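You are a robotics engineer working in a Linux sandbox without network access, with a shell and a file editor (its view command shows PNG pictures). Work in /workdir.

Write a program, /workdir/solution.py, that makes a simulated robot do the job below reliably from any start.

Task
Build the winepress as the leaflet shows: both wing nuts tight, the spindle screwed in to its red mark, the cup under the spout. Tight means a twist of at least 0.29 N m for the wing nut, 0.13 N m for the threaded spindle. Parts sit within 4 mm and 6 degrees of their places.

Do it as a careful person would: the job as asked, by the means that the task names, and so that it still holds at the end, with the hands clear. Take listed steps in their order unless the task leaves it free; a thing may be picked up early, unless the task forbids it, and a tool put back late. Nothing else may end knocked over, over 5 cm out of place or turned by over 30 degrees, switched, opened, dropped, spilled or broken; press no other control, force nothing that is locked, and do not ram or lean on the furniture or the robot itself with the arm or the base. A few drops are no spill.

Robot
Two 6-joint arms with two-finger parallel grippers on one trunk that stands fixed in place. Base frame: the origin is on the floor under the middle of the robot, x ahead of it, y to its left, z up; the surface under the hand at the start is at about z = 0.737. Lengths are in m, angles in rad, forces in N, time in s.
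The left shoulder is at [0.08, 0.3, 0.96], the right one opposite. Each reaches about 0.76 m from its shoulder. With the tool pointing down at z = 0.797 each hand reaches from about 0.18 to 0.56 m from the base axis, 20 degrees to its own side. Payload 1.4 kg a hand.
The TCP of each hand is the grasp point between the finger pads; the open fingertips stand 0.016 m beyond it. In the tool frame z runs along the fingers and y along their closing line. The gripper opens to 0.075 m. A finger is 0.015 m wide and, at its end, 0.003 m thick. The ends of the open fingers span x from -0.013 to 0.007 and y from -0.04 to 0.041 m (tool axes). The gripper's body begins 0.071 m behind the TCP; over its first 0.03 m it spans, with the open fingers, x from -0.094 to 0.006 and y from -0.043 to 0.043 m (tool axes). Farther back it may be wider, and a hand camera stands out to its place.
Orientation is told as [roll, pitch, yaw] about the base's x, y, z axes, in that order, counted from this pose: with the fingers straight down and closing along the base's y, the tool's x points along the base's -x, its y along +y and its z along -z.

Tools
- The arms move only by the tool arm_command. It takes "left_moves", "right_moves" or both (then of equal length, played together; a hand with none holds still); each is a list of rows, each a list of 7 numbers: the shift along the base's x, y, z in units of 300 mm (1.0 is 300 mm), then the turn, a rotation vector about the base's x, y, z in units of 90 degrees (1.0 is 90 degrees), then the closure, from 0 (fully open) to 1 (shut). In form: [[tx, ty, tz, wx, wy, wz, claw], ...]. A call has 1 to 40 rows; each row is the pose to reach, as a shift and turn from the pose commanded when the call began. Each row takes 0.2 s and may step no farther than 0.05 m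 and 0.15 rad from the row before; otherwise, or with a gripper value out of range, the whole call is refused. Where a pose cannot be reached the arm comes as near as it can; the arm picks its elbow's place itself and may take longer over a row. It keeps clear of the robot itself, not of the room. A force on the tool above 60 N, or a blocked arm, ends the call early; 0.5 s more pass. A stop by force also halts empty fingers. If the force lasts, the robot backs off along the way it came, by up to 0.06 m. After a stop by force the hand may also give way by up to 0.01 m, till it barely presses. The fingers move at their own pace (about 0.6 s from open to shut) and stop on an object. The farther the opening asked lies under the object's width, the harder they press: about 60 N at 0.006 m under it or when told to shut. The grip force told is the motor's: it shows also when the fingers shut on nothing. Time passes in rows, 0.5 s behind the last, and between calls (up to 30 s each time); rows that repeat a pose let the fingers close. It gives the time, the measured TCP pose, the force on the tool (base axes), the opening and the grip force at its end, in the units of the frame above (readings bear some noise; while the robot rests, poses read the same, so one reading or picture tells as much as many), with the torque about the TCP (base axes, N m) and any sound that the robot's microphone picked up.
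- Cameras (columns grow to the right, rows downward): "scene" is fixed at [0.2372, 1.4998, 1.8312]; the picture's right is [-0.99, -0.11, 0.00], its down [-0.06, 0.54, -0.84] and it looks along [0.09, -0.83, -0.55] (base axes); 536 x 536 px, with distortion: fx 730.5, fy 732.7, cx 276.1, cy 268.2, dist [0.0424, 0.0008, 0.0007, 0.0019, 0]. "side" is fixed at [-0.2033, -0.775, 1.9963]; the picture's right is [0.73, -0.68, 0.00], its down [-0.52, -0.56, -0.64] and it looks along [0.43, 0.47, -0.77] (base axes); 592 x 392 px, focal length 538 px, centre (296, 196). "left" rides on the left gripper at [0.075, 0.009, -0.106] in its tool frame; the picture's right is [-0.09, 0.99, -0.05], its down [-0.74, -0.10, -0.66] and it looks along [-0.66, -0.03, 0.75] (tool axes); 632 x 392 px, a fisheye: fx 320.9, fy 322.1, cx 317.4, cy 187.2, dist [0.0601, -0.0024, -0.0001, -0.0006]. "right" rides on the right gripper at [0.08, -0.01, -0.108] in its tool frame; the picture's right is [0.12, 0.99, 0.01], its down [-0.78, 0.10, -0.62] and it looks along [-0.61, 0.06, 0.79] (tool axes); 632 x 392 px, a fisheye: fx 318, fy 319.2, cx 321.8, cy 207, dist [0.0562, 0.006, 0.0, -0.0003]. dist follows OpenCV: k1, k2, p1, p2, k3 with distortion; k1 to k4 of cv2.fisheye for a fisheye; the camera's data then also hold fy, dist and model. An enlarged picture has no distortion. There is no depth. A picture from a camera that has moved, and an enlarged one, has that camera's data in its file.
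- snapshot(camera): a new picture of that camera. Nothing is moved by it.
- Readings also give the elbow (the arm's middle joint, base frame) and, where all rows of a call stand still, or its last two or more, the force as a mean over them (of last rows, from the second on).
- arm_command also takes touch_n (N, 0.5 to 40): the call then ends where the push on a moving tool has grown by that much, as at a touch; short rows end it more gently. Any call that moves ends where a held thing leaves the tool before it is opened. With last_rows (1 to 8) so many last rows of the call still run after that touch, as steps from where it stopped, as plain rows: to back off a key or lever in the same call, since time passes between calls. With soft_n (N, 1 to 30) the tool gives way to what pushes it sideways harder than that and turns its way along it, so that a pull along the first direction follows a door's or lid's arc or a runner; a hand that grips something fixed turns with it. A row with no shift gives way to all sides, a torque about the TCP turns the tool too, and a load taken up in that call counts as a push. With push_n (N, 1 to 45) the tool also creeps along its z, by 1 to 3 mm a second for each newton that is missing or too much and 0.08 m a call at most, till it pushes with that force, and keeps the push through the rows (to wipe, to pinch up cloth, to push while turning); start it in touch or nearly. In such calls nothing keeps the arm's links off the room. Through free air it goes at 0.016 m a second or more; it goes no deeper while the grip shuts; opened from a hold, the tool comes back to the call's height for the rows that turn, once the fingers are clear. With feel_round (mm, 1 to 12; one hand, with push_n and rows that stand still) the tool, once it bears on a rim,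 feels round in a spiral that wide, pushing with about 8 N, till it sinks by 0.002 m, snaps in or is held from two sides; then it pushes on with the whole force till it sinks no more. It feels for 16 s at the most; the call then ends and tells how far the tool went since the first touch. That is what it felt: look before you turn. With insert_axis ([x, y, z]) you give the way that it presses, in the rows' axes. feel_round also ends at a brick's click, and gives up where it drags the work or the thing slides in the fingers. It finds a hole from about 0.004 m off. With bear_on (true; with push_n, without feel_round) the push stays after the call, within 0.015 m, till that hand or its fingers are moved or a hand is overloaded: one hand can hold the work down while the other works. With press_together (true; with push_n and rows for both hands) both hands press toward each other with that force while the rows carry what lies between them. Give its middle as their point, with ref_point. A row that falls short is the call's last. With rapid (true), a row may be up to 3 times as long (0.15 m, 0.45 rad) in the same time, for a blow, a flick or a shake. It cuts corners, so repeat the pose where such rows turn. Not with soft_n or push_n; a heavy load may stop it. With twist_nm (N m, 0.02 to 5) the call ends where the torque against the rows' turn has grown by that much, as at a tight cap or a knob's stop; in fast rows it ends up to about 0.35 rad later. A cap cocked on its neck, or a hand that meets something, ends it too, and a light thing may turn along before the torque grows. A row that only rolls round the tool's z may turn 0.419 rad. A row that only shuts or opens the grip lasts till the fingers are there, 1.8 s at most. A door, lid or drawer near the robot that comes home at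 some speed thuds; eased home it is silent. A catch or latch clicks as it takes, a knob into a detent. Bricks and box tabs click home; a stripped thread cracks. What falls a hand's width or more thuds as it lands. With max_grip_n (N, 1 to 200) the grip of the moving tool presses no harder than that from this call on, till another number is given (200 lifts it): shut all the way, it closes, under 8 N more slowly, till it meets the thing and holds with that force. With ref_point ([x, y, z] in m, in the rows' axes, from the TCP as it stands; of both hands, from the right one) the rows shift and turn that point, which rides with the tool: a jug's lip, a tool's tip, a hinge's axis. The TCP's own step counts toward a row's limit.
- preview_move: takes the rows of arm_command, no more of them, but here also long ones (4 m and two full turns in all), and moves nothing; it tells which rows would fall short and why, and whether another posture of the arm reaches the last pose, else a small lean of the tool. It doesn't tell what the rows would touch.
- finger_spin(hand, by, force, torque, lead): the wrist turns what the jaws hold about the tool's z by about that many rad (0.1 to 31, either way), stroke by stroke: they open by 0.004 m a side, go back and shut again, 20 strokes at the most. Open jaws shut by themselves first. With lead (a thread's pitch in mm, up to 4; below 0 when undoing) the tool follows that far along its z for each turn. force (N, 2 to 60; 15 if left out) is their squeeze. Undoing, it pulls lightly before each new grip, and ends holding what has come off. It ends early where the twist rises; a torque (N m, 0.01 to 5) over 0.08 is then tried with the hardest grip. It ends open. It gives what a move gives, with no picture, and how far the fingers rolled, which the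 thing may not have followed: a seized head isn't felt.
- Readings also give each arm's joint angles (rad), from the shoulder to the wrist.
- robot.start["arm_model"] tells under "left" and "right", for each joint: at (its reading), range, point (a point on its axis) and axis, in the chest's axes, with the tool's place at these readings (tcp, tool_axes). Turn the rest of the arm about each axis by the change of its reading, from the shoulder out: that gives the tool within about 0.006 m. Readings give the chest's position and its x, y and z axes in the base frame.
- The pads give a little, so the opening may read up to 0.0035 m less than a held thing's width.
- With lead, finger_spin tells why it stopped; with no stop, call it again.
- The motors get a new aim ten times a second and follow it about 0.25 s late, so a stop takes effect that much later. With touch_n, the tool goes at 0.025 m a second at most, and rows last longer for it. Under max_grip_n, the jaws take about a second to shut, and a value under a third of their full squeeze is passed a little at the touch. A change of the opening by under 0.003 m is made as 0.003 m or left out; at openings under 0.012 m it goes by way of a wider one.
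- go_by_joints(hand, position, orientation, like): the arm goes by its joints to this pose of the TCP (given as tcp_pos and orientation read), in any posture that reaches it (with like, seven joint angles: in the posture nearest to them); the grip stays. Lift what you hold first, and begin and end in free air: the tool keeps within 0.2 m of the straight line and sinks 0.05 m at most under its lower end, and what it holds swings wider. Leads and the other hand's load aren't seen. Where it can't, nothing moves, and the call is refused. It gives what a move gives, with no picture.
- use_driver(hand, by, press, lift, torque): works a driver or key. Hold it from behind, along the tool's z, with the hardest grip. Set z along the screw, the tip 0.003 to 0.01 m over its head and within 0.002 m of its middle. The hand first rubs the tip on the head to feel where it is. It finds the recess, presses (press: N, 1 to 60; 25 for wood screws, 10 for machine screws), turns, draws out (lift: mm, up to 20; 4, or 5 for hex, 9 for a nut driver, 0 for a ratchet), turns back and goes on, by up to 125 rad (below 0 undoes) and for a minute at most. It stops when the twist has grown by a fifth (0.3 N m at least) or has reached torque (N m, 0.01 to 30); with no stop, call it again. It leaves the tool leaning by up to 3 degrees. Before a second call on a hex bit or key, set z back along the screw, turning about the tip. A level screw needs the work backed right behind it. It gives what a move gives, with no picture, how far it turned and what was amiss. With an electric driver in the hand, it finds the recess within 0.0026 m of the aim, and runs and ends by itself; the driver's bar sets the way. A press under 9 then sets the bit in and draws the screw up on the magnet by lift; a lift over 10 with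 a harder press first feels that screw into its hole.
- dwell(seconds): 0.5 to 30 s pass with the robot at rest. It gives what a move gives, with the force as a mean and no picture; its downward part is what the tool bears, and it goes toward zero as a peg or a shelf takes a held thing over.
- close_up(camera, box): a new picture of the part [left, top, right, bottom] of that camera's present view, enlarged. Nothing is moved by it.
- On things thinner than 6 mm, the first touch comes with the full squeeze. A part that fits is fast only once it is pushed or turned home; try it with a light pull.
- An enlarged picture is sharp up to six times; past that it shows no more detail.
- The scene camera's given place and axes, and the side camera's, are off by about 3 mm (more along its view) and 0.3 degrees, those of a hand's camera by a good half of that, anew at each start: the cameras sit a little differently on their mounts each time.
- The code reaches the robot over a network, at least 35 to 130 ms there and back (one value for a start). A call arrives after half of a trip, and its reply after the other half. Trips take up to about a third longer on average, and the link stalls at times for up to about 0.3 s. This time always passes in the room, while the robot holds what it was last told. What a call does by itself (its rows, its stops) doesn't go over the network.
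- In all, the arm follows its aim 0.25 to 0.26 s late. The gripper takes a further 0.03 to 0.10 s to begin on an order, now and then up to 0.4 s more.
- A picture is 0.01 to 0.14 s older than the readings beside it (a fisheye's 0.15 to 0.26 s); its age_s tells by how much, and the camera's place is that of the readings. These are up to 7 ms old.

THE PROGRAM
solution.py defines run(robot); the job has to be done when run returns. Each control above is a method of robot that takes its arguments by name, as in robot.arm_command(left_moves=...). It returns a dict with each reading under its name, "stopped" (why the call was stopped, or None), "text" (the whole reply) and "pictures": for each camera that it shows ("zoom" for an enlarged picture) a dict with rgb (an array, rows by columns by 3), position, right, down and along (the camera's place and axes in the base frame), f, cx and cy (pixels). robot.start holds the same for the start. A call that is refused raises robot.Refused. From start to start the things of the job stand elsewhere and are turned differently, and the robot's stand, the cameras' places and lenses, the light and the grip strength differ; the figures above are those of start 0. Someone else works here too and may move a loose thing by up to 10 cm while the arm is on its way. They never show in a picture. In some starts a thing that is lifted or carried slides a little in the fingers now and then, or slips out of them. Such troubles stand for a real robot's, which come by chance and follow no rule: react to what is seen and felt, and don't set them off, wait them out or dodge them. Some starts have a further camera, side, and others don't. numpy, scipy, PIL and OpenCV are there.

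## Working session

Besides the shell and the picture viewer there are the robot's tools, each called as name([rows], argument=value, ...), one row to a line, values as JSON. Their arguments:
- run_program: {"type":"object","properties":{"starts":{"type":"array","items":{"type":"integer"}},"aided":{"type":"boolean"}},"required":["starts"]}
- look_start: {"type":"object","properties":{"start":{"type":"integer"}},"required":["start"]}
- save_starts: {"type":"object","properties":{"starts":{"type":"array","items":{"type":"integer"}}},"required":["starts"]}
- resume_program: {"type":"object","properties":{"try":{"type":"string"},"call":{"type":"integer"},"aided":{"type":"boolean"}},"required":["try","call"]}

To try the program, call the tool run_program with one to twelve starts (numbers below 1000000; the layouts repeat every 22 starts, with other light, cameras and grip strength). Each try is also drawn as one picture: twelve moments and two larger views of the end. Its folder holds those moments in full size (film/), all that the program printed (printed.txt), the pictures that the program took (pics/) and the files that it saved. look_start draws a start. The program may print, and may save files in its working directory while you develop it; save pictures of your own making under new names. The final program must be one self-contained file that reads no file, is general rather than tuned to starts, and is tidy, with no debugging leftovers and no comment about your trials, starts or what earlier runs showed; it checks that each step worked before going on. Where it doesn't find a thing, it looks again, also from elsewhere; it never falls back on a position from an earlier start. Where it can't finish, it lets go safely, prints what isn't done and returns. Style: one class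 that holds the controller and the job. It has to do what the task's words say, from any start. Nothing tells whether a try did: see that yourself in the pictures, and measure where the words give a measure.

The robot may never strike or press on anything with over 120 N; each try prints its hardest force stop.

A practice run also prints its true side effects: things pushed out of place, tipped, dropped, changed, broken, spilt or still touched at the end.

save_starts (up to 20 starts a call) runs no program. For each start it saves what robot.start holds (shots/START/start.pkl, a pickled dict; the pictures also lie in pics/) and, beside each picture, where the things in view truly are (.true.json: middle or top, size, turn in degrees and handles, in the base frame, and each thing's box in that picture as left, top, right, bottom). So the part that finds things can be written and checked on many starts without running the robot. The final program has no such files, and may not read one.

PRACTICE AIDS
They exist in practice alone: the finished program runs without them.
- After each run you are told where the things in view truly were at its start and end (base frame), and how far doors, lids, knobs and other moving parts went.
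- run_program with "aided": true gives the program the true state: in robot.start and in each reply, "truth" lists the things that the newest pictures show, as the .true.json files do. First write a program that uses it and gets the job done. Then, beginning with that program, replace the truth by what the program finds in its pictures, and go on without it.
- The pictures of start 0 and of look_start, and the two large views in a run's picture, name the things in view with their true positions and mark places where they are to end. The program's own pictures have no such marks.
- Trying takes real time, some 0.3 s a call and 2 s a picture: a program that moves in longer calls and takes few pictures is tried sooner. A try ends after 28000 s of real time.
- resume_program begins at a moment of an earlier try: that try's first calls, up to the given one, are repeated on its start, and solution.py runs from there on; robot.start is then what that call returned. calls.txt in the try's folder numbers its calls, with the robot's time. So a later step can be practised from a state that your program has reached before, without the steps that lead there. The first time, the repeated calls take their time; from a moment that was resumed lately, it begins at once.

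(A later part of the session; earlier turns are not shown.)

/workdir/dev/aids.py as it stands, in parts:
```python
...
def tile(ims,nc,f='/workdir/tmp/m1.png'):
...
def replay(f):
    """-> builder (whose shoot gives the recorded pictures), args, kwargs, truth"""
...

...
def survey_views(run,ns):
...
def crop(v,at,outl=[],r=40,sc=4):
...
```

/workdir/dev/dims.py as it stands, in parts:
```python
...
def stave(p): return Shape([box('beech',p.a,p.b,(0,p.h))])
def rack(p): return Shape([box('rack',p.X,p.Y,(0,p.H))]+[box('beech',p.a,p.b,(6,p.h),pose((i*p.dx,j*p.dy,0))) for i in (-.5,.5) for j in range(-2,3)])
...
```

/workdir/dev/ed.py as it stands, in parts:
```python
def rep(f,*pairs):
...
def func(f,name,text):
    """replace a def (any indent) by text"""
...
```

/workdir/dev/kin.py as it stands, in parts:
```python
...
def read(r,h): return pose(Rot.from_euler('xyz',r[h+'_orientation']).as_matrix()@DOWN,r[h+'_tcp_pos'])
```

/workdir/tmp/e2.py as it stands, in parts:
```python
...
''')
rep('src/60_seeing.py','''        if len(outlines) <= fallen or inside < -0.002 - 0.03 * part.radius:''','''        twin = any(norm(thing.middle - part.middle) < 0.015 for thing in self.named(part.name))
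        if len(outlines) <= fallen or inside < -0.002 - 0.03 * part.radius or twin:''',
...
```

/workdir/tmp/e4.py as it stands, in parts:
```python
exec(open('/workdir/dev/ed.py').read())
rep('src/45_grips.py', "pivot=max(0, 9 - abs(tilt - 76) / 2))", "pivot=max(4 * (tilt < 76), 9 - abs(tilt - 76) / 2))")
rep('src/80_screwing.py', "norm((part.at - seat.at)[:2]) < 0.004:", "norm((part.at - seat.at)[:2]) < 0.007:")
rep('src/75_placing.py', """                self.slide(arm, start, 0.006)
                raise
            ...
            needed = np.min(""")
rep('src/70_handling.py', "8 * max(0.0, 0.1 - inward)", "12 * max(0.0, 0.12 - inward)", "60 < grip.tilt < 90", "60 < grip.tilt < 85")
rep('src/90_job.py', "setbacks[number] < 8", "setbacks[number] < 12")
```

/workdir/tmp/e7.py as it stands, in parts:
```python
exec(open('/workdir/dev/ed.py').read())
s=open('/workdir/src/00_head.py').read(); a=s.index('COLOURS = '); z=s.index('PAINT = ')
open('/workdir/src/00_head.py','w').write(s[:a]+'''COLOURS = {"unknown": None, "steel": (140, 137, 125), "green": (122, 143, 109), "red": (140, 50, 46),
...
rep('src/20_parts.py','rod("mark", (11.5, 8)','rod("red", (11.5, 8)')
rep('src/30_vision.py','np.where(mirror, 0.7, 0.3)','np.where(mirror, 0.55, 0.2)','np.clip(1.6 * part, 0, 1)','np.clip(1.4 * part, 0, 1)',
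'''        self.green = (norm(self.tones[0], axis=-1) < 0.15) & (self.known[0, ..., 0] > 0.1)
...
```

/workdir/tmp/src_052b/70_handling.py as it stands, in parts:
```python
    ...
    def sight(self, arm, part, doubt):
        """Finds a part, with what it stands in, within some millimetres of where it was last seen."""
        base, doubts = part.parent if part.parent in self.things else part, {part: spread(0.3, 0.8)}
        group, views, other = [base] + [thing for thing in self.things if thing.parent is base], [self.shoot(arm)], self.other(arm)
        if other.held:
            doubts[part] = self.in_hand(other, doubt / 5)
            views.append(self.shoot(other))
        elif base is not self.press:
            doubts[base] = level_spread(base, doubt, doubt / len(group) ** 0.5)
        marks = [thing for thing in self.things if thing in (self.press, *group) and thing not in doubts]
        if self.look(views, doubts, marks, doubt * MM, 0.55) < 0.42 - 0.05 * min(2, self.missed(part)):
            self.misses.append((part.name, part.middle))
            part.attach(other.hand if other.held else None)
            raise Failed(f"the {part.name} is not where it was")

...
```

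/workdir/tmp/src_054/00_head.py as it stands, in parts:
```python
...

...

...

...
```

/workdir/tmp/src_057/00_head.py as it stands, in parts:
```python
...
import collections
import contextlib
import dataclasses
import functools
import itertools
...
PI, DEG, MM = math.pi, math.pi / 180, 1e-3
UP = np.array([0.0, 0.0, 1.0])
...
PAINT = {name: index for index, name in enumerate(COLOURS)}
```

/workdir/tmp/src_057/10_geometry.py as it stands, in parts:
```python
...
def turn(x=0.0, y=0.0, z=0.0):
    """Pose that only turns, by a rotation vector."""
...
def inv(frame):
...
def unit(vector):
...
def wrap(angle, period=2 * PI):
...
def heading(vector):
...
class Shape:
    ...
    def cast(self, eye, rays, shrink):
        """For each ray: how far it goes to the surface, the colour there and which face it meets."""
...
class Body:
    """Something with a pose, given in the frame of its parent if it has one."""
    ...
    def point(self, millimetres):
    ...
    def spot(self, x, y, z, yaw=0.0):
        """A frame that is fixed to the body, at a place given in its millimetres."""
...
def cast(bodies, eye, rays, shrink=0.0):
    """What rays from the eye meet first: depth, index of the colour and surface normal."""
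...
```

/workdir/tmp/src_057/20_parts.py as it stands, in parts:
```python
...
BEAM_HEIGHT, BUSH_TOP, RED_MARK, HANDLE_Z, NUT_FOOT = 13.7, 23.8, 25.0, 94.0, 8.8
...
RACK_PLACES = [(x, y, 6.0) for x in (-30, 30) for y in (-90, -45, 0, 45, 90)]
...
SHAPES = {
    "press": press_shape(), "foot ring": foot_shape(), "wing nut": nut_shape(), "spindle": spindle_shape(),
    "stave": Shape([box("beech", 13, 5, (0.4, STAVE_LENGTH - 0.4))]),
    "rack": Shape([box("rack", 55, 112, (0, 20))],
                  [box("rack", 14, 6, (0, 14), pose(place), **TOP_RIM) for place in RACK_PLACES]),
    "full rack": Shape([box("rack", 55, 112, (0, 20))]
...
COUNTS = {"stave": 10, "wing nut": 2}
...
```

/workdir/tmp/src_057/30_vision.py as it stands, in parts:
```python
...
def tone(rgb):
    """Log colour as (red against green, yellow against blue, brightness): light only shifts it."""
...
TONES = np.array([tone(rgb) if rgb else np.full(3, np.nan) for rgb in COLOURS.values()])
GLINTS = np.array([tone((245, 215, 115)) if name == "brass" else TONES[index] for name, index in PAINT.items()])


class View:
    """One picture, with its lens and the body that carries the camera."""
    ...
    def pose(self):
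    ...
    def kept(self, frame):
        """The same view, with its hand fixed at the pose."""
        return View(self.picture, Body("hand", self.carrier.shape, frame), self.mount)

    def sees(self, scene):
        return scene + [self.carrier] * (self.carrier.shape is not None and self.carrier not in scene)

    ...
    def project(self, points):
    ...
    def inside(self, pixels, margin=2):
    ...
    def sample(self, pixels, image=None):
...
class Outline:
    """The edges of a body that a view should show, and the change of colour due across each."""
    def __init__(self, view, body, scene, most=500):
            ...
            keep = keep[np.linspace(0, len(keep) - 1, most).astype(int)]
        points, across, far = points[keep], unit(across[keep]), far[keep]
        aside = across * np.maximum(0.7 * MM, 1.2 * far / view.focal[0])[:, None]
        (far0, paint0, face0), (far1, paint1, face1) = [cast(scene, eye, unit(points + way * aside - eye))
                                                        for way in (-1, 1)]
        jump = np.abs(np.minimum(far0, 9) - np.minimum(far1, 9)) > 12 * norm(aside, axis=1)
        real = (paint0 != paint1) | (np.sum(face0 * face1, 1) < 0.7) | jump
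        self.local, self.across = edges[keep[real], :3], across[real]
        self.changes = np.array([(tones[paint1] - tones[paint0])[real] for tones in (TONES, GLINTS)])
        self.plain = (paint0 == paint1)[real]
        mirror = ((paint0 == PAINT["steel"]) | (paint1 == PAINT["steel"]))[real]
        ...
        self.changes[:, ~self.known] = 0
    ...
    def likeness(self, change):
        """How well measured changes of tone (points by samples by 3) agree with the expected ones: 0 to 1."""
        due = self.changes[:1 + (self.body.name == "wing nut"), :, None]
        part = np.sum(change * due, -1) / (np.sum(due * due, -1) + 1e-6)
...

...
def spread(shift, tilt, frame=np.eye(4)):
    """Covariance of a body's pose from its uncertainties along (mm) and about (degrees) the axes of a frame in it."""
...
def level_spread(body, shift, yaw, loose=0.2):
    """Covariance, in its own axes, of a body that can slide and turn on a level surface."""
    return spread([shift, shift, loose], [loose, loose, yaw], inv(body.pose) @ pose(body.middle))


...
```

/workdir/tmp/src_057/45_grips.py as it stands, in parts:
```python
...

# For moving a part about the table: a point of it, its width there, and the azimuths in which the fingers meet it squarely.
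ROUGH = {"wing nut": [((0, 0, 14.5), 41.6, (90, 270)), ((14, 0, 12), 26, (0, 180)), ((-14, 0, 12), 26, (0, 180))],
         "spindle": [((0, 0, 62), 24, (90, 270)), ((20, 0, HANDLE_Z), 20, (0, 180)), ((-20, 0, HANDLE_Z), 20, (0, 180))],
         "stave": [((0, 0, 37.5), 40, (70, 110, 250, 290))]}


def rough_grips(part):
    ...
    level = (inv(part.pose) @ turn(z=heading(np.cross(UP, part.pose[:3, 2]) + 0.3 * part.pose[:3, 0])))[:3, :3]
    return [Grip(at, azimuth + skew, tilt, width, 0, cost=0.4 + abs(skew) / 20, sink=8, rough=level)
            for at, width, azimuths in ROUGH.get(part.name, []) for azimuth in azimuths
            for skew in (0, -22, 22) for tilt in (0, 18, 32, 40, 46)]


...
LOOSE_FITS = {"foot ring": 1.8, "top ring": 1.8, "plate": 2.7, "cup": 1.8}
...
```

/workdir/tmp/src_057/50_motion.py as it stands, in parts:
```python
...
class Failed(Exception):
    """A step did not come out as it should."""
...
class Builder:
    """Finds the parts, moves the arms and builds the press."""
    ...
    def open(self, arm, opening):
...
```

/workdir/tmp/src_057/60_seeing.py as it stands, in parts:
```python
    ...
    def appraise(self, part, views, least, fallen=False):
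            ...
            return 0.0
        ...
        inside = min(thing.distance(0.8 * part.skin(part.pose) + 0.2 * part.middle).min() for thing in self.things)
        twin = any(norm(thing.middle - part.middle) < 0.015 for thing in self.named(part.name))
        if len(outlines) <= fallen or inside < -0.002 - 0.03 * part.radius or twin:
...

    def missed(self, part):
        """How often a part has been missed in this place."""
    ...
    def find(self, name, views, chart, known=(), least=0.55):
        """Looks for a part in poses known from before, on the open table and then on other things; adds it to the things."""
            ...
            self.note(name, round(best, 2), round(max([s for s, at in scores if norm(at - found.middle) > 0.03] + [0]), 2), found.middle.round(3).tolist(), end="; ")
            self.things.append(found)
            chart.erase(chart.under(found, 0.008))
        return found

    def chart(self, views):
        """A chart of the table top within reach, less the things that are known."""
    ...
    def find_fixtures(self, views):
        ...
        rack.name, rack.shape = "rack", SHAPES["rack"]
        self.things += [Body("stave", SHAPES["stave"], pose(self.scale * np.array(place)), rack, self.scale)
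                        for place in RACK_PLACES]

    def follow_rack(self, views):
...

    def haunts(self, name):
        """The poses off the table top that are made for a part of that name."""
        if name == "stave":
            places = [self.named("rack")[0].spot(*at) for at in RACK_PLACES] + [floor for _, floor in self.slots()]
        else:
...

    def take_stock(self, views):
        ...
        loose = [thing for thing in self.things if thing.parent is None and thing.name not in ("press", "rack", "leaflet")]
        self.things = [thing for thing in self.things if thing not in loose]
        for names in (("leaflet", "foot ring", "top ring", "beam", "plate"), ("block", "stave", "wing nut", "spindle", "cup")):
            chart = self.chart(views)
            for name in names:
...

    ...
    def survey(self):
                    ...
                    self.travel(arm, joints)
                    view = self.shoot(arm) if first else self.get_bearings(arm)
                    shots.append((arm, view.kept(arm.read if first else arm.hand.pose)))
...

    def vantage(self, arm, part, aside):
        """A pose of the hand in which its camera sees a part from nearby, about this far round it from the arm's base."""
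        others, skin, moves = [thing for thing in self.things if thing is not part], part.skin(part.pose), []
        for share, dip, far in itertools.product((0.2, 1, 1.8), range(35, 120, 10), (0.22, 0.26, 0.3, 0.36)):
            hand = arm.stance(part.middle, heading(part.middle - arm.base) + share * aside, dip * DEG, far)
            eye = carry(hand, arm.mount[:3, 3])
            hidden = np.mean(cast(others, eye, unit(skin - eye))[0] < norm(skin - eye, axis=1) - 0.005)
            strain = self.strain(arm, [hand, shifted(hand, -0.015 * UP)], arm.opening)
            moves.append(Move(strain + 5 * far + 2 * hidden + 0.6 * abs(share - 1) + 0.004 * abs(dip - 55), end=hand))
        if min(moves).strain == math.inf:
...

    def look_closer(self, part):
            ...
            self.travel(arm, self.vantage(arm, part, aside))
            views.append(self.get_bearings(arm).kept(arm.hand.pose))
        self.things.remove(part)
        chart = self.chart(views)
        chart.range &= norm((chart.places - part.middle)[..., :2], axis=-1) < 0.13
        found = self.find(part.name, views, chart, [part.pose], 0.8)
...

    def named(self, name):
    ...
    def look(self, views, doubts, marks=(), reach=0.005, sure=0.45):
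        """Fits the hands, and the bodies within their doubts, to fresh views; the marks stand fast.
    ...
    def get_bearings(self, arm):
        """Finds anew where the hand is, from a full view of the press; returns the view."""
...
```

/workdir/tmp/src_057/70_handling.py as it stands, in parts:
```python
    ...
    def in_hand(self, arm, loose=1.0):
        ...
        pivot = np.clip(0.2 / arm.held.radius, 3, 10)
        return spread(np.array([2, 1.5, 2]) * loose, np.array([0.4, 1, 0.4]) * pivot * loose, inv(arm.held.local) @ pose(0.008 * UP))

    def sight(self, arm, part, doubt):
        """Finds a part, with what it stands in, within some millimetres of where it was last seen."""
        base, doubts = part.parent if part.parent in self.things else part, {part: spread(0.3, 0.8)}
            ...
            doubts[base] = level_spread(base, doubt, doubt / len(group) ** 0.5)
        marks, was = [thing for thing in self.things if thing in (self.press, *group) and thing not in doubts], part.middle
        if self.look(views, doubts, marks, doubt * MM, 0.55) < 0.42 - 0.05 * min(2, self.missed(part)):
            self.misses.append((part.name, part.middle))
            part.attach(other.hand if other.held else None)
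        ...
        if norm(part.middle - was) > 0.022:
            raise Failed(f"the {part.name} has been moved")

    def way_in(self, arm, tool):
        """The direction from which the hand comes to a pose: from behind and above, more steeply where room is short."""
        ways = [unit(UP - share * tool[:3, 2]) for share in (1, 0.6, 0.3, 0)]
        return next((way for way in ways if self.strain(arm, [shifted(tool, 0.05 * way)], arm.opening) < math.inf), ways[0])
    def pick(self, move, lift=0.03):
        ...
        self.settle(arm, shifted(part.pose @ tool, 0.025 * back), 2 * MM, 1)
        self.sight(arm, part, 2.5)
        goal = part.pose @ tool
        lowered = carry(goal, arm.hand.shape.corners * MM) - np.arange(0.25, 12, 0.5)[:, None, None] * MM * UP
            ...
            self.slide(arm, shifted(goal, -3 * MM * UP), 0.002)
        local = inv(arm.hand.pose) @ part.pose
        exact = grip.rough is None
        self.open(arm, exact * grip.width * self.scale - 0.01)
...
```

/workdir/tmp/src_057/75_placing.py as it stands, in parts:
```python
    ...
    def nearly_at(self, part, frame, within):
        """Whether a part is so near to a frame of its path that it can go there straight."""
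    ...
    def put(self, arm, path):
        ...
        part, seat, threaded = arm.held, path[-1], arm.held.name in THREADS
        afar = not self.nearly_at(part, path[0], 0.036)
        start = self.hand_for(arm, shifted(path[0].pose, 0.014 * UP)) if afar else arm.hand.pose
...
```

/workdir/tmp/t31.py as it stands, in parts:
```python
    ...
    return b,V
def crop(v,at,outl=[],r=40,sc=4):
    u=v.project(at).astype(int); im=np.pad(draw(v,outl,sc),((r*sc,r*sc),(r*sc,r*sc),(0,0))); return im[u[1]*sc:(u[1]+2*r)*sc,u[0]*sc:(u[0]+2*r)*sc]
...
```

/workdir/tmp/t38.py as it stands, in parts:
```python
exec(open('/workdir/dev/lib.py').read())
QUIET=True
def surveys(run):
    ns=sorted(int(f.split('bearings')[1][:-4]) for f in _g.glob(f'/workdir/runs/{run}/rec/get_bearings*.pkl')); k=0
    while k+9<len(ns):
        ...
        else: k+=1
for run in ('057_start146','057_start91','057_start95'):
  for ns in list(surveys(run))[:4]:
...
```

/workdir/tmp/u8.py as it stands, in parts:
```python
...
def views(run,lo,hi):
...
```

```bash
cd /workdir; cat dev/ed.py | head -20; cat > tmp/e58.py <<'E'
exec(open('/workdir/dev/ed.py').read())
rep('src/30_vision.py',
'''GLINTS = np.array([tone((245, 215, 115)) if name == "brass" else TONES[index] for name, index in PAINT.items()])
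''','''GLINTS = np.array([[tone(glint) if name == "brass" else TONES[index] for name, index in PAINT.items()]
                   for glint in ((245, 215, 115), (255, 250, 210))])
''',
'for tones in (TONES, GLINTS)])','for tones in (TONES, *GLINTS)])',
'''self.changes[:1 + (self.body.name == "wing nut"), :, None]''','''self.changes[:None if self.body.name == "wing nut" else 1, :, None]''',
'''    """Covariance, in its own axes, of a body that can slide and turn on a level surface."""
    return spread([shift, shift, loose], [loose, loose, yaw], inv(body.pose) @ pose(body.middle))
''','''    """Covariance, in its own axes, of a body that can slide and turn on a level surface; a nut can also roll on its hub."""
    rolling = spread(0, 8 * UP * (body.name == "wing nut"))
    return spread([shift, shift, loose], [loose, loose, yaw], inv(body.pose) @ pose(body.middle)) + rolling


def unroll(body):
    """Takes the wings of a lying nut to be level, as the fingers are to be when they close on them."""
    if body.name == "wing nut" and body.pose[2, 2] < 0.7:
        body.local = body.local @ turn(z=-wrap(math.atan2(*body.pose[2, :2]), PI))
''')
rep('src/60_seeing.py',
'norm(thing.middle - part.middle) < 0.015 for thing','norm(thing.middle - part.middle) < 0.022 for thing',
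'''            self.things.append(found)
            chart.erase''','''            unroll(found)
            self.things.append(found)
            chart.erase''',
'''    def haunts(self, name):''','''    def filled(self, place, views):
        """Whether a slot of the rack fails to show as a dark hole."""
        points, shades = place.point([(x, y, 14) for y in (0, -4, 4, -16, 16) for x in (-6, 6)]), []
        for view in views:
            pixels, rays = view.project(points), points - view.eye
            if np.all(view.inside(pixels) & (cast(view.sees(self.scene), view.eye, unit(rays))[0] > norm(rays, axis=1) - 0.003)):
                light = view.sample(pixels[None], view.tones)[0, :, 2]
                shades.append(np.median(light[6:]) - light[:6].min())
        return len(shades) > 1 and np.percentile(shades, 85) < 0.24

    def restock_rack(self, views):
        """Adds the missing staves that stand in the rack; from above, they hardly show against its wood."""
        staves = [Body("stave", SHAPES["stave"], pose(self.scale * np.array(place)), self.named("rack")[0], self.scale)
                  for place in RACK_PLACES]
        staves = [stave for stave in staves if views is None or self.missed(stave) < 2 and self.filled(stave, views)]
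        self.things += staves * (len(staves + self.named("stave")) <= COUNTS["stave"])

    def haunts(self, name):''',
'''        self.things += [Body("stave", SHAPES["stave"], pose(self.scale * np.array(place)), rack, self.scale)
                        for place in RACK_PLACES]
''','''        self.restock_rack()
''',
'''        self.things = [thing for thing in self.things if thing not in loose]
''','''        self.things = [thing for thing in self.things if thing not in loose]
        self.restock_rack(views)
''',
'''    def vantage(self, arm, part, aside):
        """A pose of the hand in which its camera sees a part from nearby, about this far round it from the arm's base."""
''','''    def vantage(self, arm, part, aside):
        """A pose of the hand in which its camera sees a part from nearby, about this far round it from the arm's base.

        After a miss it looks more steeply or more flatly, for the part may have glared."""
        slope, keen = ((55, 0.004), (90, 0.03), (38, 0.03))[self.missed(part) % 3]
''','0.004 * abs(dip - 55)','keen * abs(dip - slope)')
rep('src/60_seeing.py','''    def restock_rack(self, views):
        """Adds the missing staves that stand in the rack; from above, they hardly show against its wood."""
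        staves = [Body("stave", SHAPES["stave"], pose(self.scale * np.array(place)), self.named("rack")[0], self.scale)
                  for place in RACK_PLACES]
        staves = [stave for stave in staves if views is None or self.missed(stave) < 2 and self.filled(stave, views)]
        self.things += staves * (len(staves + self.named("stave")) <= COUNTS["stave"])
''','''    def racked(self):
        """A stave for each slot of the rack."""
        return [Body("stave", SHAPES["stave"], pose(self.scale * np.array(place)), self.named("rack")[0], self.scale)
                for place in RACK_PLACES]
''','''        self.restock_rack()
''','''        self.things += self.racked()
''','''        self.restock_rack(views)
''','''        staves = [stave for stave in self.racked() if self.missed(stave) < 2 and self.fills(stave, views)]
        if len(staves + self.named("stave")) <= COUNTS["stave"]:
            self.things += staves
''','''    def filled(self, place, views):
        """Whether a slot of the rack fails to show as a dark hole."""
        points, shades = place.point(''','''    def fills(self, stave, views):
        """Whether a stave's slot in the rack does not show as a dark hole; the stave itself hardly shows against the wood."""
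        points, shades = stave.point(''',
'''[self.named("rack")[0].spot(*at) for at in RACK_PLACES] + [floor''','''self.racked() + [floor''')
rep('src/70_handling.py',
'''        marks, was = [thing for thing in self.things if thing in (self.press, *group) and thing not in doubts], part.middle
        if self.look(views, doubts, marks, doubt * MM, 0.55) < 0.42 - 0.05 * min(2, self.missed(part)):
''','''        marks = [thing for thing in self.things if thing in (self.press, *group) and thing not in doubts]
        was, local = part.middle, base.local
        if self.look(views, doubts, marks, doubt * MM, 0.55) < 0.42 - 0.05 * min(2, self.missed(part)):
            base.local = local
''')
rep('src/45_grips.py',
'''# For moving a part about the table: a point of it, its width there, and the azimuths in which the fingers meet it squarely.
ROUGH = {"wing nut": [((0, 0, 14.5), 41.6, (90, 270)), ((14, 0, 12), 26, (0, 180)), ((-14, 0, 12), 26, (0, 180))],
         "spindle": [((0, 0, 62), 24, (90, 270)), ((20, 0, HANDLE_Z), 20, (0, 180)), ((-20, 0, HANDLE_Z), 20, (0, 180))],
         "stave": [((0, 0, 37.5), 40, (70, 110, 250, 290))]}
''','''# For moving a part about the table: a point of it, its width there, the azimuths in which the fingers meet it squarely, a cost.
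ROUGH = {"wing nut": [((0, 0, 14.5), 41.6, (90, 270), 0.4)] + [((x, 0, 12), 26, (0, 180), 3.5) for x in (14, -14)],
         "spindle": [((0, 0, 62), 24, (90, 270), 0.4)] + [((x, 0, HANDLE_Z), 20, (0, 180), 0.4) for x in (20, -20)],
         "stave": [((0, 0, 37.5), 40, (70, 110, 250, 290), 0.4)]}
''','cost=0.4 + abs(skew) / 20','cost=cost + abs(skew) / 20','for at, width, azimuths in ROUGH','for at, width, azimuths, cost in ROUGH')
rep('src/75_placing.py','afar = not self.nearly_at(part, path[0], 0.036)','afar = part.name not in LOOSE_FITS or not self.nearly_at(part, path[0], 0.036)')
E
python3 tmp/e58.py; sed -i 's/^def crop/def crop0/' tmp/t31.py; python3 tmp/t31.py | cut -c1-150 | head -40
```

```text
def rep(f,*pairs):
    f='/workdir/'+f; s=open(f).read()
    for a,b in zip(pairs[::2],pairs[1::2]):
        assert s.count(a)==1,(s.count(a),a); s=s.replace(a,b)
    open(f,'w').write(s)
def func(f,name,text):
    """replace a def (any indent) by text"""
    import re
    f='/workdir/'+f; L=open(f).read().split('\n'); i=[k for k,l in enumerate(L) if re.match(r'\s*def '+name+r'\(',l)]; assert len(i)==1,name; i=i[0]
    ind=len(L[i])-len(L[i].lstrip()); j=i+1
    while j<len(L) and (not L[j].strip() or len(L[j])-len(L[j].lstrip())>ind): j+=1
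    while not L[j-1].strip(): j-=1
    open(f,'w').write('\n'.join(L[:i]+(text.strip('\n').split('\n') if text else [])+L[j+(not text):]))
[ 507. -352.  746.] (98, -101) -> [ 515. -363.  746.] (95, -177) 0.74 [0.47 0.28 1.  ]
[ 512. -364.  746.] (98, 177) -> [ 516. -363.  746.] (97, 177) 0.77 [0.48 0.28 1.  ]
[ 508. -360.  745.] (116, -155) -> [ 511. -358.  745.] (116, -160) 0.71 [0.45 0.25 0.89]
[ 520. -368.  749.] (0, -8) -> [ 521. -365.  749.] (0, 0) 0.81 [0.5  0.31 1.  ]
[ 512. -356.  745.] (116, 46) -> [ 518. -358.  746.] (111, 44) 0.7 [0.42 0.28 0.99]
[ 516. -372.  745.] (116, -40) -> [ 519. -368.  747.] (103, -97) 0.96 [0.58 0.38 0.94]
[ 512. -360.  746.] (98, 46) -> [ 515. -363.  745.] (102, 100) 0.67 [0.37 0.29 0.98]
[ 520. -368.  746.] (98, -69) -> [ 522. -369.  745.] (99, -65) 0.78 [0.49 0.29 1.  ]
[ 516. -364.  749.] (0, -65) -> [ 521. -365.  749.] (0, -11) 0.79 [0.49 0.31 1.01]
[ 512. -360.  746.] (98, -126) -> [ 515. -363.  746.] (98, 178) 0.75 [0.48 0.27 1.02]
[ 520. -364.  749.] (0, 49) -> [ 520. -365.  749.] (0, 33) 0.77 [0.49 0.28 1.06]
[ 512. -364.  745.] (116, 148) -> [ 513. -361.  746.] (113, -174) 0.75 [0.45 0.3  0.86]
[ 516. -368.  745.] (116, -97) -> [ 525. -369.  746.] (112, -72) 0.58 [0.35 0.23 0.93]
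[ 470. -229.  749.] (0, 55) -> [ 469. -233.  749.] (0, 52) 0.0 []
[ 474. -219.  749.] (0, -71) -> [ 474. -221.  749.] (0, -60) 0.0 []
[ 476. -225.  749.] (0, 66) -> [ 473. -224.  749.] (0, 72) 0.0 []
[ 477. -225.  749.] (0, 66) -> [ 474. -224.  749.] (0, 71) 0.0 []
[ 527. -226.  749.] (0, 83) -> [ 529. -224.  749.] (0, 77) 0.0 []
[ 527. -224.  749.] (0, 82) -> [ 530. -223.  749.] (0, 80) 0.0 []
[ 568. -286.  750.] (0, -93) -> [ 571. -285.  750.] (0, -94) 0.15 [0.   0.28 0.33]
[ 607. -272.  749.] (98, -31) -> [ 601. -270.  749.] (98, -32) 0.09 [-0.01  0.2   0.28]
[ 607. -272.  749.] (116, -31) -> [ 601. -274.  749.] (116, -25) 0.2 [0.02 0.31 0.4 ]
[ 607. -272.  753.] (0, -116) -> [ 601. -276.  753.] (0, -116) 0.15 [0.06 0.15 0.53]
[ 582. -291.  749.] (98, 92) -> [ 579. -289.  749.] (97, 99) 0.22 [-0.04  0.36  0.49]
[ 582. -291.  749.] (116, 92) -> [ 579. -289.  749.] (116, 97) 0.2 [-0.02  0.29  0.51]
[ 626. -303.  746.] (98, -123) -> [ 624. -299.  746.] (98, -121) -0.03 [-0.1   0.07  0.86]
[ 626. -303.  745.] (116, -123) -> [ 624. -298.  745.] (116, -118) 0.05 [-0.06  0.12  0.82]
[ 470. -229.  757.] (46, 68) -> [ 471. -230.  755.] (45, 70) 0.0 []
[ 474. -219.  764.] (2, -51) -> [ 477. -222.  764.] (2, -46) 0.16 [0.04 0.12 1.  ]
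[ 476. -225.  759.] (41, 69) -> [ 474. -229.  759.] (38, 69) 0.0 []
[ 477. -225.  758.] (39, 67) -> [ 474. -228.  758.] (37, 68) 0.0 []
[ 527. -226.  748.] (43, 71) -> [ 528. -226.  745.] (39, 80) 0.0 []
[ 527. -224.  750.] (41, 74) -> [ 528. -225.  748.] (38, 80) 0.0 []
[ 568. -286.  750.] (5, 32) -> [ 569. -283.  747.] (5, 30) 0.03 [-0.    0.29  0.24]
[ 607. -272.  758.] (39, -32) -> [ 601. -274.  753.] (40, -23) 0.01 [0.07 0.12 0.38]
[ 582. -291.  751.] (95, 92) -> [ 580. -290.  751.] (94, 105) 0.26 [-0.06  0.42  0.53]
[ 626. -303.  743.] (99, -123) -> [ 625. -299.  743.] (99, -120) 0.02 [-0.09  0.11  0.77]
wing nut 0.96 0.26 [0.519, -0.368, 0.747]; 
[[255, 255, 235], [255, 253, 229], [253, 254, 226], [251, 252, 217], [252, 252, 177], [185, 164, 89]]
[ 514. -366.  746.] (98, -160) -> [ 511. -360.  746.] (98, -162) 0.8 [0.52 0.28 0.98]
```

View /workdir/tmp/m3.png

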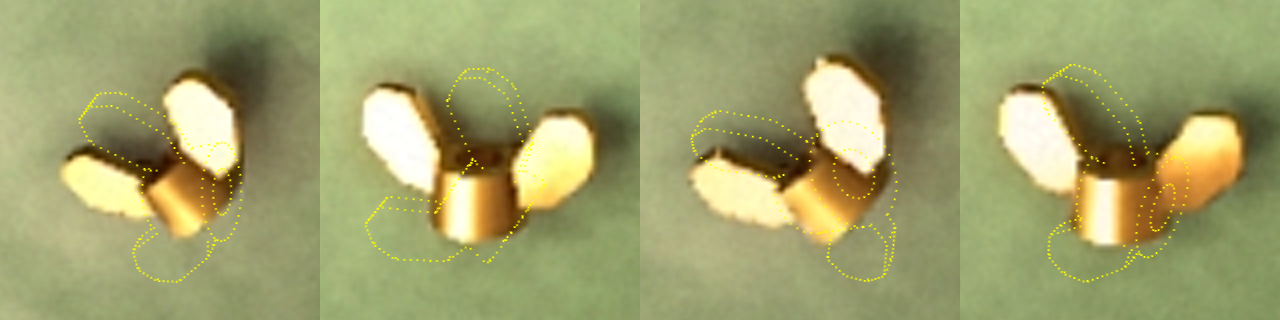

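```bash
cd /workdir; cat > tmp/e59.py <<'E'
exec(open('/workdir/dev/ed.py').read())
rep('src/30_vision.py','''    def sees(self, scene):''','''    def gild(self):
        """Takes whatever glares in the picture for brass."""
        glare = np.clip((self.rgb[..., :1] - 205) / 35, 0, 1)
        self.tones = tone(cv2.GaussianBlur(self.rgb + glare * (np.float32([200, 160, 55]) - self.rgb), (0, 0), 1.0))

    def sees(self, scene):''')
rep('src/60_seeing.py','''            views.append(self.get_bearings(arm).kept(arm.hand.pose))
        self.things.remove(part)''','''            views.append(self.get_bearings(arm).kept(arm.hand.pose))
            if part.name == "wing nut":
                views[-1].gild()
        self.things.remove(part)''')
E
python3 tmp/e59.py; cat > tmp/t39.py <<'E'
exec(open('/workdir/dev/lib.py').read())
QUIET=True; Builder.note=lambda *a,**k:0
def pairs(run):
    ns=sorted(int(f.split('bearings')[1][:-4]) for f in _g.glob(f'/workdir/runs/{run}/rec/get_bearings*.pkl'))
    for n,m in zip(ns,ns[1:]):
        if m-n<=3 and n>600:
            aims=[]
            for x in (n,m):
                b,a,k,_=replay(f'/workdir/runs/{run}/rec/get_bearings{x}.pkl'); c=a[0].camera
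                aims.append([(norm(c.project(p.middle)-c.size*[.5,.25]),norm(p.middle-c.eye)) for p in b.named('wing nut')])
            for k,(u,v) in enumerate(zip(*aims)):
                if max(u[0],v[0])<40 and max(u[1],v[1])<.37: yield (n,m),k
ims=[]
for run in ('057_start91','057_start95'):
  for ns,k in pairs(run):
    out=[]
    for g in (0,1):
        b,V=survey_views(run,ns); part=b.named('wing nut')[k]; b.things.remove(part); b.misses=[]; b.surveys=1
        if g: [v.gild() for v in V]
        chart=b.chart(V); chart.range&=norm((chart.places-part.middle)[...,:2],axis=-1)<0.13
        S=[]; ap=b.appraise; b.appraise=lambda *a:(S.append(ap(*a)),S[-1])[1]
        f=b.find('wing nut',V,chart,[part.pose],0.5)
        out.append(f'{max(S):.2f}'+(f' {(f.middle*1e3).round()} {math.degrees(math.acos(f.pose[2,2])):.0f} {math.degrees(heading(f.pose[:3,2])):.0f}' if f else ''))
    print(run[-3:],ns,*out,sep=' | ',flush=True)
    if f: ims+=[crop(V[0],f.middle,[Outline(V[0],f,b.scene)],sc=2)]
tile(ims,8,'/workdir/tmp/m3.png')
E
timeout 570 python3 tmp/t39.py | head -40
```

```text
t91 | (735, 737) | 1.28 [ 384. -558.  746.] 98 153 | 1.28 [ 384. -559.  746.] 98 154
t91 | (757, 759) | 0.96 [ 519. -368.  747.] 103 -97 | 0.92 [ 514. -366.  746.] 98 -156
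t91 | (790, 792) | 1.01 [ 645. -521.  745.] 117 163 | 1.05 [ 644. -521.  746.] 98 162
t91 | (812, 814) | 1.49 [ 530. -437.  746.] 98 94 | 1.50 [ 530. -437.  746.] 98 94
t91 | (849, 851) | 0.87 [ 573. -572.  747.] 93 76 | 0.86 [ 579. -581.  746.] 97 -33
t91 | (879, 881) | 1.27 [ 579. -581.  746.] 96 -33 | 1.25 [ 579. -581.  746.] 97 -34
t91 | (904, 906) | 1.55 [ 479. -450.  746.] 98 58 | 1.55 [ 479. -450.  746.] 98 58
t91 | (926, 928) | 1.52 [ 471. -288.  749.] 0 137 | 1.52 [ 471. -288.  749.] 0 121
t91 | (1310, 1312) | 0.91 [ 520. -367.  746.] 114 -71 | 0.91 [ 514. -366.  745.] 98 -156
t91 | (1340, 1342) | 0.00 | 0.00
t91 | (1370, 1372) | 0.00 | 0.00
t91 | (1400, 1402) | 0.29 | 0.30
t91 | (1429, 1431) | 0.90 [ 520. -367.  746.] 115 -68 | 1.01 [ 514. -366.  746.] 98 -156
t91 | (1459, 1461) | 0.84 [ 520. -367.  746.] 115 -68 | 0.88 [ 514. -366.  745.] 98 -156
t91 | (1488, 1490) | 0.00 | 0.00
t91 | (1518, 1520) | 0.85 [ 518. -371.  746.] 112 -85 | 0.94 [ 515. -366.  745.] 98 -156
t91 | (1548, 1550) | 0.00 | 0.00
t91 | (1578, 1580) | 0.00 | 0.93 [611.  -8. 951.] 2 68
t91 | (1578, 1580) | 0.00 | 0.00
t91 | (1607, 1609) | 0.89 [ 518. -370.  746.] 112 -84 | 0.99 [ 514. -366.  745.] 98 -156
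t95 | (852, 854) | 1.45 [354. -71. 746.] 98 -108 | 1.45 [354. -71. 746.] 98 -108
t95 | (879, 881) | 1.42 [400. -91. 746.] 98 -73 | 1.42 [400. -91. 746.] 98 -73
t95 | (903, 905) | 1.54 [ 440. -102.  749.] 0 -74 | 1.54 [ 440. -102.  749.] 0 -15
t95 | (1317, 1319) | 1.45 [ 400. -241.  746.] 98 -115 | 1.44 [ 400. -241.  746.] 99 -115
t95 | (1359, 1361) | 0.29 | 0.27
t95 | (1465, 1467) | 0.00 | 0.00
t95 | (1465, 1467) | 0.00 | 0.00
t95 | (1601, 1603) | 0.00 | 0.00
t95 | (1601, 1603) | 0.00 | 0.00
```

View /workdir/tmp/m3.png

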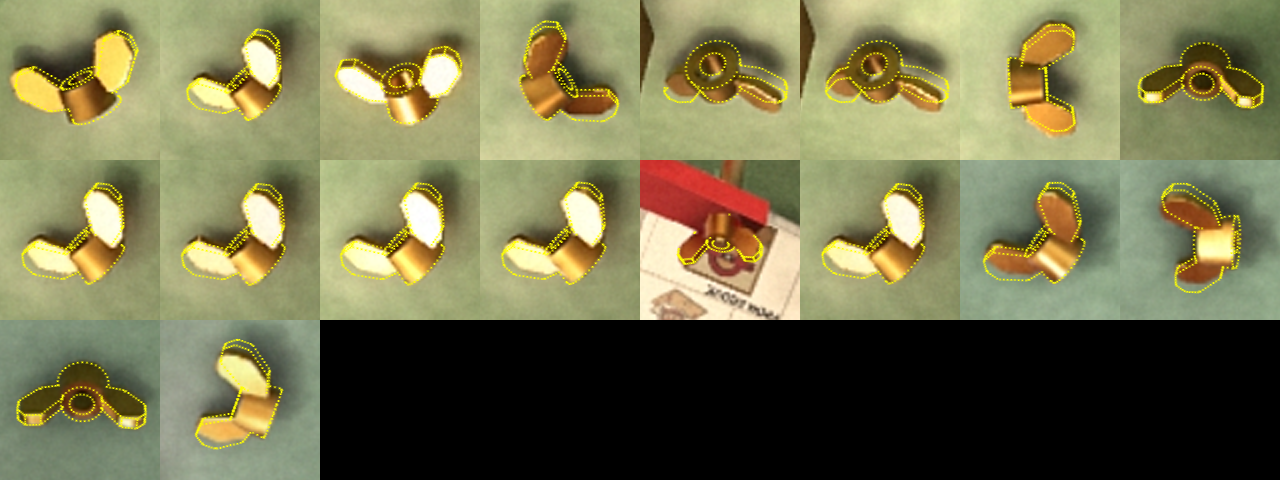

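```bash
cd /workdir; cat > tmp/e60.py <<'E'
exec(open('/workdir/dev/ed.py').read())
rep('src/30_vision.py','''        return View(self.picture, Body("hand", self.carrier.shape, frame), self.mount)
''','''        view = copy.copy(self)
        view.carrier = Body("hand", self.carrier.shape, frame)
        return view
''','''    """Takes the wings of a lying nut to be level, as the fingers are to be when they close on them."""''',
'''    """Takes the wings of a lying nut to be all but level, as the fingers are to be when they close on them."""''',
'turn(z=-wrap(math.atan2','turn(z=-0.88 * wrap(math.atan2')
rep('src/00_head.py','import contextlib\n','import contextlib\nimport copy\n')
rep('src/70_handling.py','''within some millimetres of where it was last seen."""''','''within some millimetres of where it was last seen; returns its pose."""''',
'''            raise Failed(f"the {part.name} has been moved")
''','''            raise Failed(f"the {part.name} has been moved")
        seen = part.pose
        unroll(part)
        return seen
''','''        self.sight(arm, part, 2.5)
''','''        seen = self.sight(arm, part, 2.5)
''','local = inv(arm.hand.pose) @ part.pose\n','local = inv(arm.hand.pose) @ seen\n')
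E
python3 tmp/e60.py; cat > tmp/t40.py <<'E'
exec(open('/workdir/dev/lib.py').read())
QUIET=True; Builder.note=lambda *a,**k:0; os.chdir('/workdir/tmp'); ls=level_spread; ims=[]
for f in sorted(_g.glob('/workdir/runs/057_start9[15]/rec/sight*.pkl')):
    out=[]
    for roll in (0,1):
        b,a,k,_=replay(f)
        if a[1].name!='wing nut': break
        level_spread=ls if roll else (lambda body,shift,yaw,loose=0.2: spread([shift, shift, loose], [loose, loose, yaw], inv(body.pose) @ pose(body.middle)))
        try: s=b.sight(*a); out.append(f'{b.tries} roll {wrap(math.atan2(*s[2,:2]),PI)/DEG:.0f}')
        except Failed as e: out.append(f'{b.tries} FAIL')
    if out: print(f[-28:],*out,sep=' | ')
E
timeout 280 python3 tmp/t40.py | head -30 | cut -c1-170; timeout 280 python3 tmp/t39.py | grep -v "0.00 | 0.00" | head -24
```

```text
57_start91/rec/sight1612.pkl | [(24, 48), (29, 50), (20, 45)] FAIL | [(25, 48), (29, 50), (28, 51)] FAIL
057_start91/rec/sight740.pkl | [(70, 70)] roll -0 | [(70, 70)] roll -0
057_start91/rec/sight742.pkl | [(72, 72)] roll -0 | [(73, 73)] roll -0
057_start91/rec/sight762.pkl | [(30, 48), (28, 47), (29, 47)] FAIL | [(31, 49), (27, 47), (24, 45)] FAIL
057_start91/rec/sight795.pkl | [(64, 64)] roll 0 | [(64, 64)] roll 0
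057_start91/rec/sight797.pkl | [(65, 65)] roll 0 | [(65, 65)] roll -0
057_start91/rec/sight817.pkl | [(74, 75)] roll 0 | [(74, 76)] roll 3
057_start91/rec/sight819.pkl | [(74, 74)] roll 0 | [(74, 73)] roll 1
057_start91/rec/sight885.pkl | [(54, 54), (58, 58)] roll 1 | [(74, 74)] roll 11
057_start91/rec/sight887.pkl | [(53, 53), (55, 55)] roll 1 | [(56, 56)] roll 4
057_start91/rec/sight909.pkl | [(65, 65)] roll -0 | [(71, 71)] roll -14
057_start91/rec/sight911.pkl | [(64, 64)] roll -0 | [(67, 67)] roll -11
057_start91/rec/sight931.pkl | [(69, 59)] roll -45 | [(69, 59)] roll -28
057_start91/rec/sight933.pkl | [(63, 54), (65, 55)] roll -80 | [(64, 54), (66, 55)] roll -83
57_start95/rec/sight1323.pkl | [(50, 55), (52, 56), (52, 56)] roll -0 | [(71, 65)] roll -13
57_start95/rec/sight1325.pkl | [(50, 53), (47, 52), (50, 37)] roll -0 | [(71, 64)] roll -13
057_start95/rec/sight859.pkl | [(56, 56)] roll -0 | [(64, 64)] roll -10
057_start95/rec/sight861.pkl | [(52, 52), (52, 52), (54, 54)] roll -0 | [(72, 72)] roll -12
057_start95/rec/sight884.pkl | [(67, 62)] roll -0 | [(71, 64)] roll -11
057_start95/rec/sight886.pkl | [(62, 63)] roll -0 | [(66, 64)] roll -13
057_start95/rec/sight910.pkl | [(64, 57)] roll -87 | [(64, 57)] roll -85
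057_start95/rec/sight912.pkl | [(62, 57)] roll -75 | [(62, 57)] roll -75
t91 | (735, 737) | 1.28 [ 384. -558.  746.] 98 153 | 1.32 [ 384. -559.  746.] 98 154
t91 | (757, 759) | 0.96 [ 519. -368.  747.] 103 -97 | 1.33 [ 514. -366.  746.] 98 -156
t91 | (790, 792) | 1.01 [ 645. -521.  745.] 117 163 | 1.34 [ 644. -521.  746.] 98 162
t91 | (812, 814) | 1.49 [ 530. -437.  746.] 98 94 | 1.50 [ 530. -437.  746.] 98 94
t91 | (849, 851) | 0.87 [ 573. -572.  747.] 93 76 | 0.93 [ 579. -581.  746.] 97 -33
t91 | (879, 881) | 1.27 [ 579. -581.  746.] 96 -33 | 1.30 [ 579. -581.  746.] 97 -34
t91 | (904, 906) | 1.55 [ 479. -450.  746.] 98 58 | 1.55 [ 479. -450.  746.] 98 58
t91 | (926, 928) | 1.52 [ 471. -288.  749.] 0 137 | 1.53 [ 471. -288.  749.] 0 121
t91 | (1310, 1312) | 0.91 [ 520. -367.  746.] 114 -71 | 1.32 [ 514. -366.  745.] 98 -156
t91 | (1400, 1402) | 0.29 | 0.25
t91 | (1429, 1431) | 0.90 [ 520. -367.  746.] 115 -68 | 1.36 [ 514. -366.  745.] 98 -156
t91 | (1459, 1461) | 0.84 [ 520. -367.  746.] 115 -68 | 1.31 [ 514. -366.  745.] 98 -156
t91 | (1518, 1520) | 0.85 [ 518. -371.  746.] 112 -85 | 1.33 [ 515. -366.  745.] 98 -156
t91 | (1578, 1580) | 0.00 | 0.89 [611.  -8. 951.] 2 68
t91 | (1607, 1609) | 0.89 [ 518. -370.  746.] 112 -84 | 1.36 [ 514. -366.  745.] 98 -156
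t95 | (852, 854) | 1.45 [354. -71. 746.] 98 -108 | 1.46 [354. -71. 746.] 98 -108
t95 | (879, 881) | 1.42 [400. -91. 746.] 98 -73 | 1.44 [400. -91. 746.] 98 -73
t95 | (903, 905) | 1.54 [ 440. -102.  749.] 0 -74 | 1.55 [ 440. -102.  749.] 0 -15
t95 | (1317, 1319) | 1.45 [ 400. -241.  746.] 98 -115 | 1.47 [ 400. -241.  746.] 99 -115
t95 | (1359, 1361) | 0.29 | 0.27
```

```bash
cd /workdir; cat > tmp/e61.py <<'E'
exec(open('/workdir/dev/ed.py').read())
func('src/30_vision.py','unroll','''
def unroll(body):
    """Takes a lying nut to where its wings would be level: fingers that close about that place roll it there."""
    if body.name == "wing nut" and body.pose[2, 2] < 0.7:
        foot = pose(-NUT_FOOT * body.scale * body.pose[2, :3])
        body.local = body.local @ foot @ turn(z=-wrap(math.atan2(*body.pose[2, :2]), PI)) @ inv(foot)
''')
func('src/30_vision.py','level_spread','''
def rolling(body):
    """Covariance of a nut's roll about its own axis."""
    return spread(0, 8 * UP * (body.name == "wing nut"))


def level_spread(body, shift, yaw, loose=0.2):
    """Covariance, in its own axes, of a body that can slide and turn on a level surface."""
    return spread([shift, shift, loose], [loose, loose, yaw], inv(body.pose) @ pose(body.middle)) + rolling(body)
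''')
rep('src/70_handling.py','''last seen; returns its pose."""''','''last seen."""''','''        seen = part.pose
        unroll(part)
        return seen
''','''        unroll(part)
''','seen = self.sight(','self.sight(','@ seen\n','@ part.pose\n',
'''        return spread(np.array([2, 1.5, 2]) * loose, np.array([0.4, 1, 0.4]) * pivot * loose, inv(arm.held.local) @ pose(0.008 * UP))
''','''        doubt = spread([2, 1.5, 2], np.array([0.4, 1, 0.4]) * pivot, inv(arm.held.local) @ pose(0.008 * UP))
        return loose ** 2 * (doubt + 0.5 * rolling(arm.held))
''')
E
python3 tmp/e61.py; timeout 560 bash tmp/both.sh dev/sim.py "p=0.01 1 12" "7 14" | uniq | head -30 | cut -c1-200
```

```text
Trying to set stave 7: the stave is not seen in the hand.
Trying to set the top ring: the top ring is not seen in the hand.
1 886 calls; worst gap -6.8 after tighten the left wing nut lay_down 64s
Trying to set stave 1: the stave is not where it was.
Trying to set stave 10: the stave is not where it was.
Trying to tighten the left wing nut: the wing nut is no longer seen on its thread.
Trying to tighten the right wing nut: the wing nut is no longer seen on its thread.
12 932 calls; worst gap -8.3 after tighten the left wing nut lay_down 102s
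7 801 calls; worst gap -9.2 after set the beam lay_down 65s
14 782 calls; worst gap -7.6 after tighten the right wing nut lay_down 68s
```

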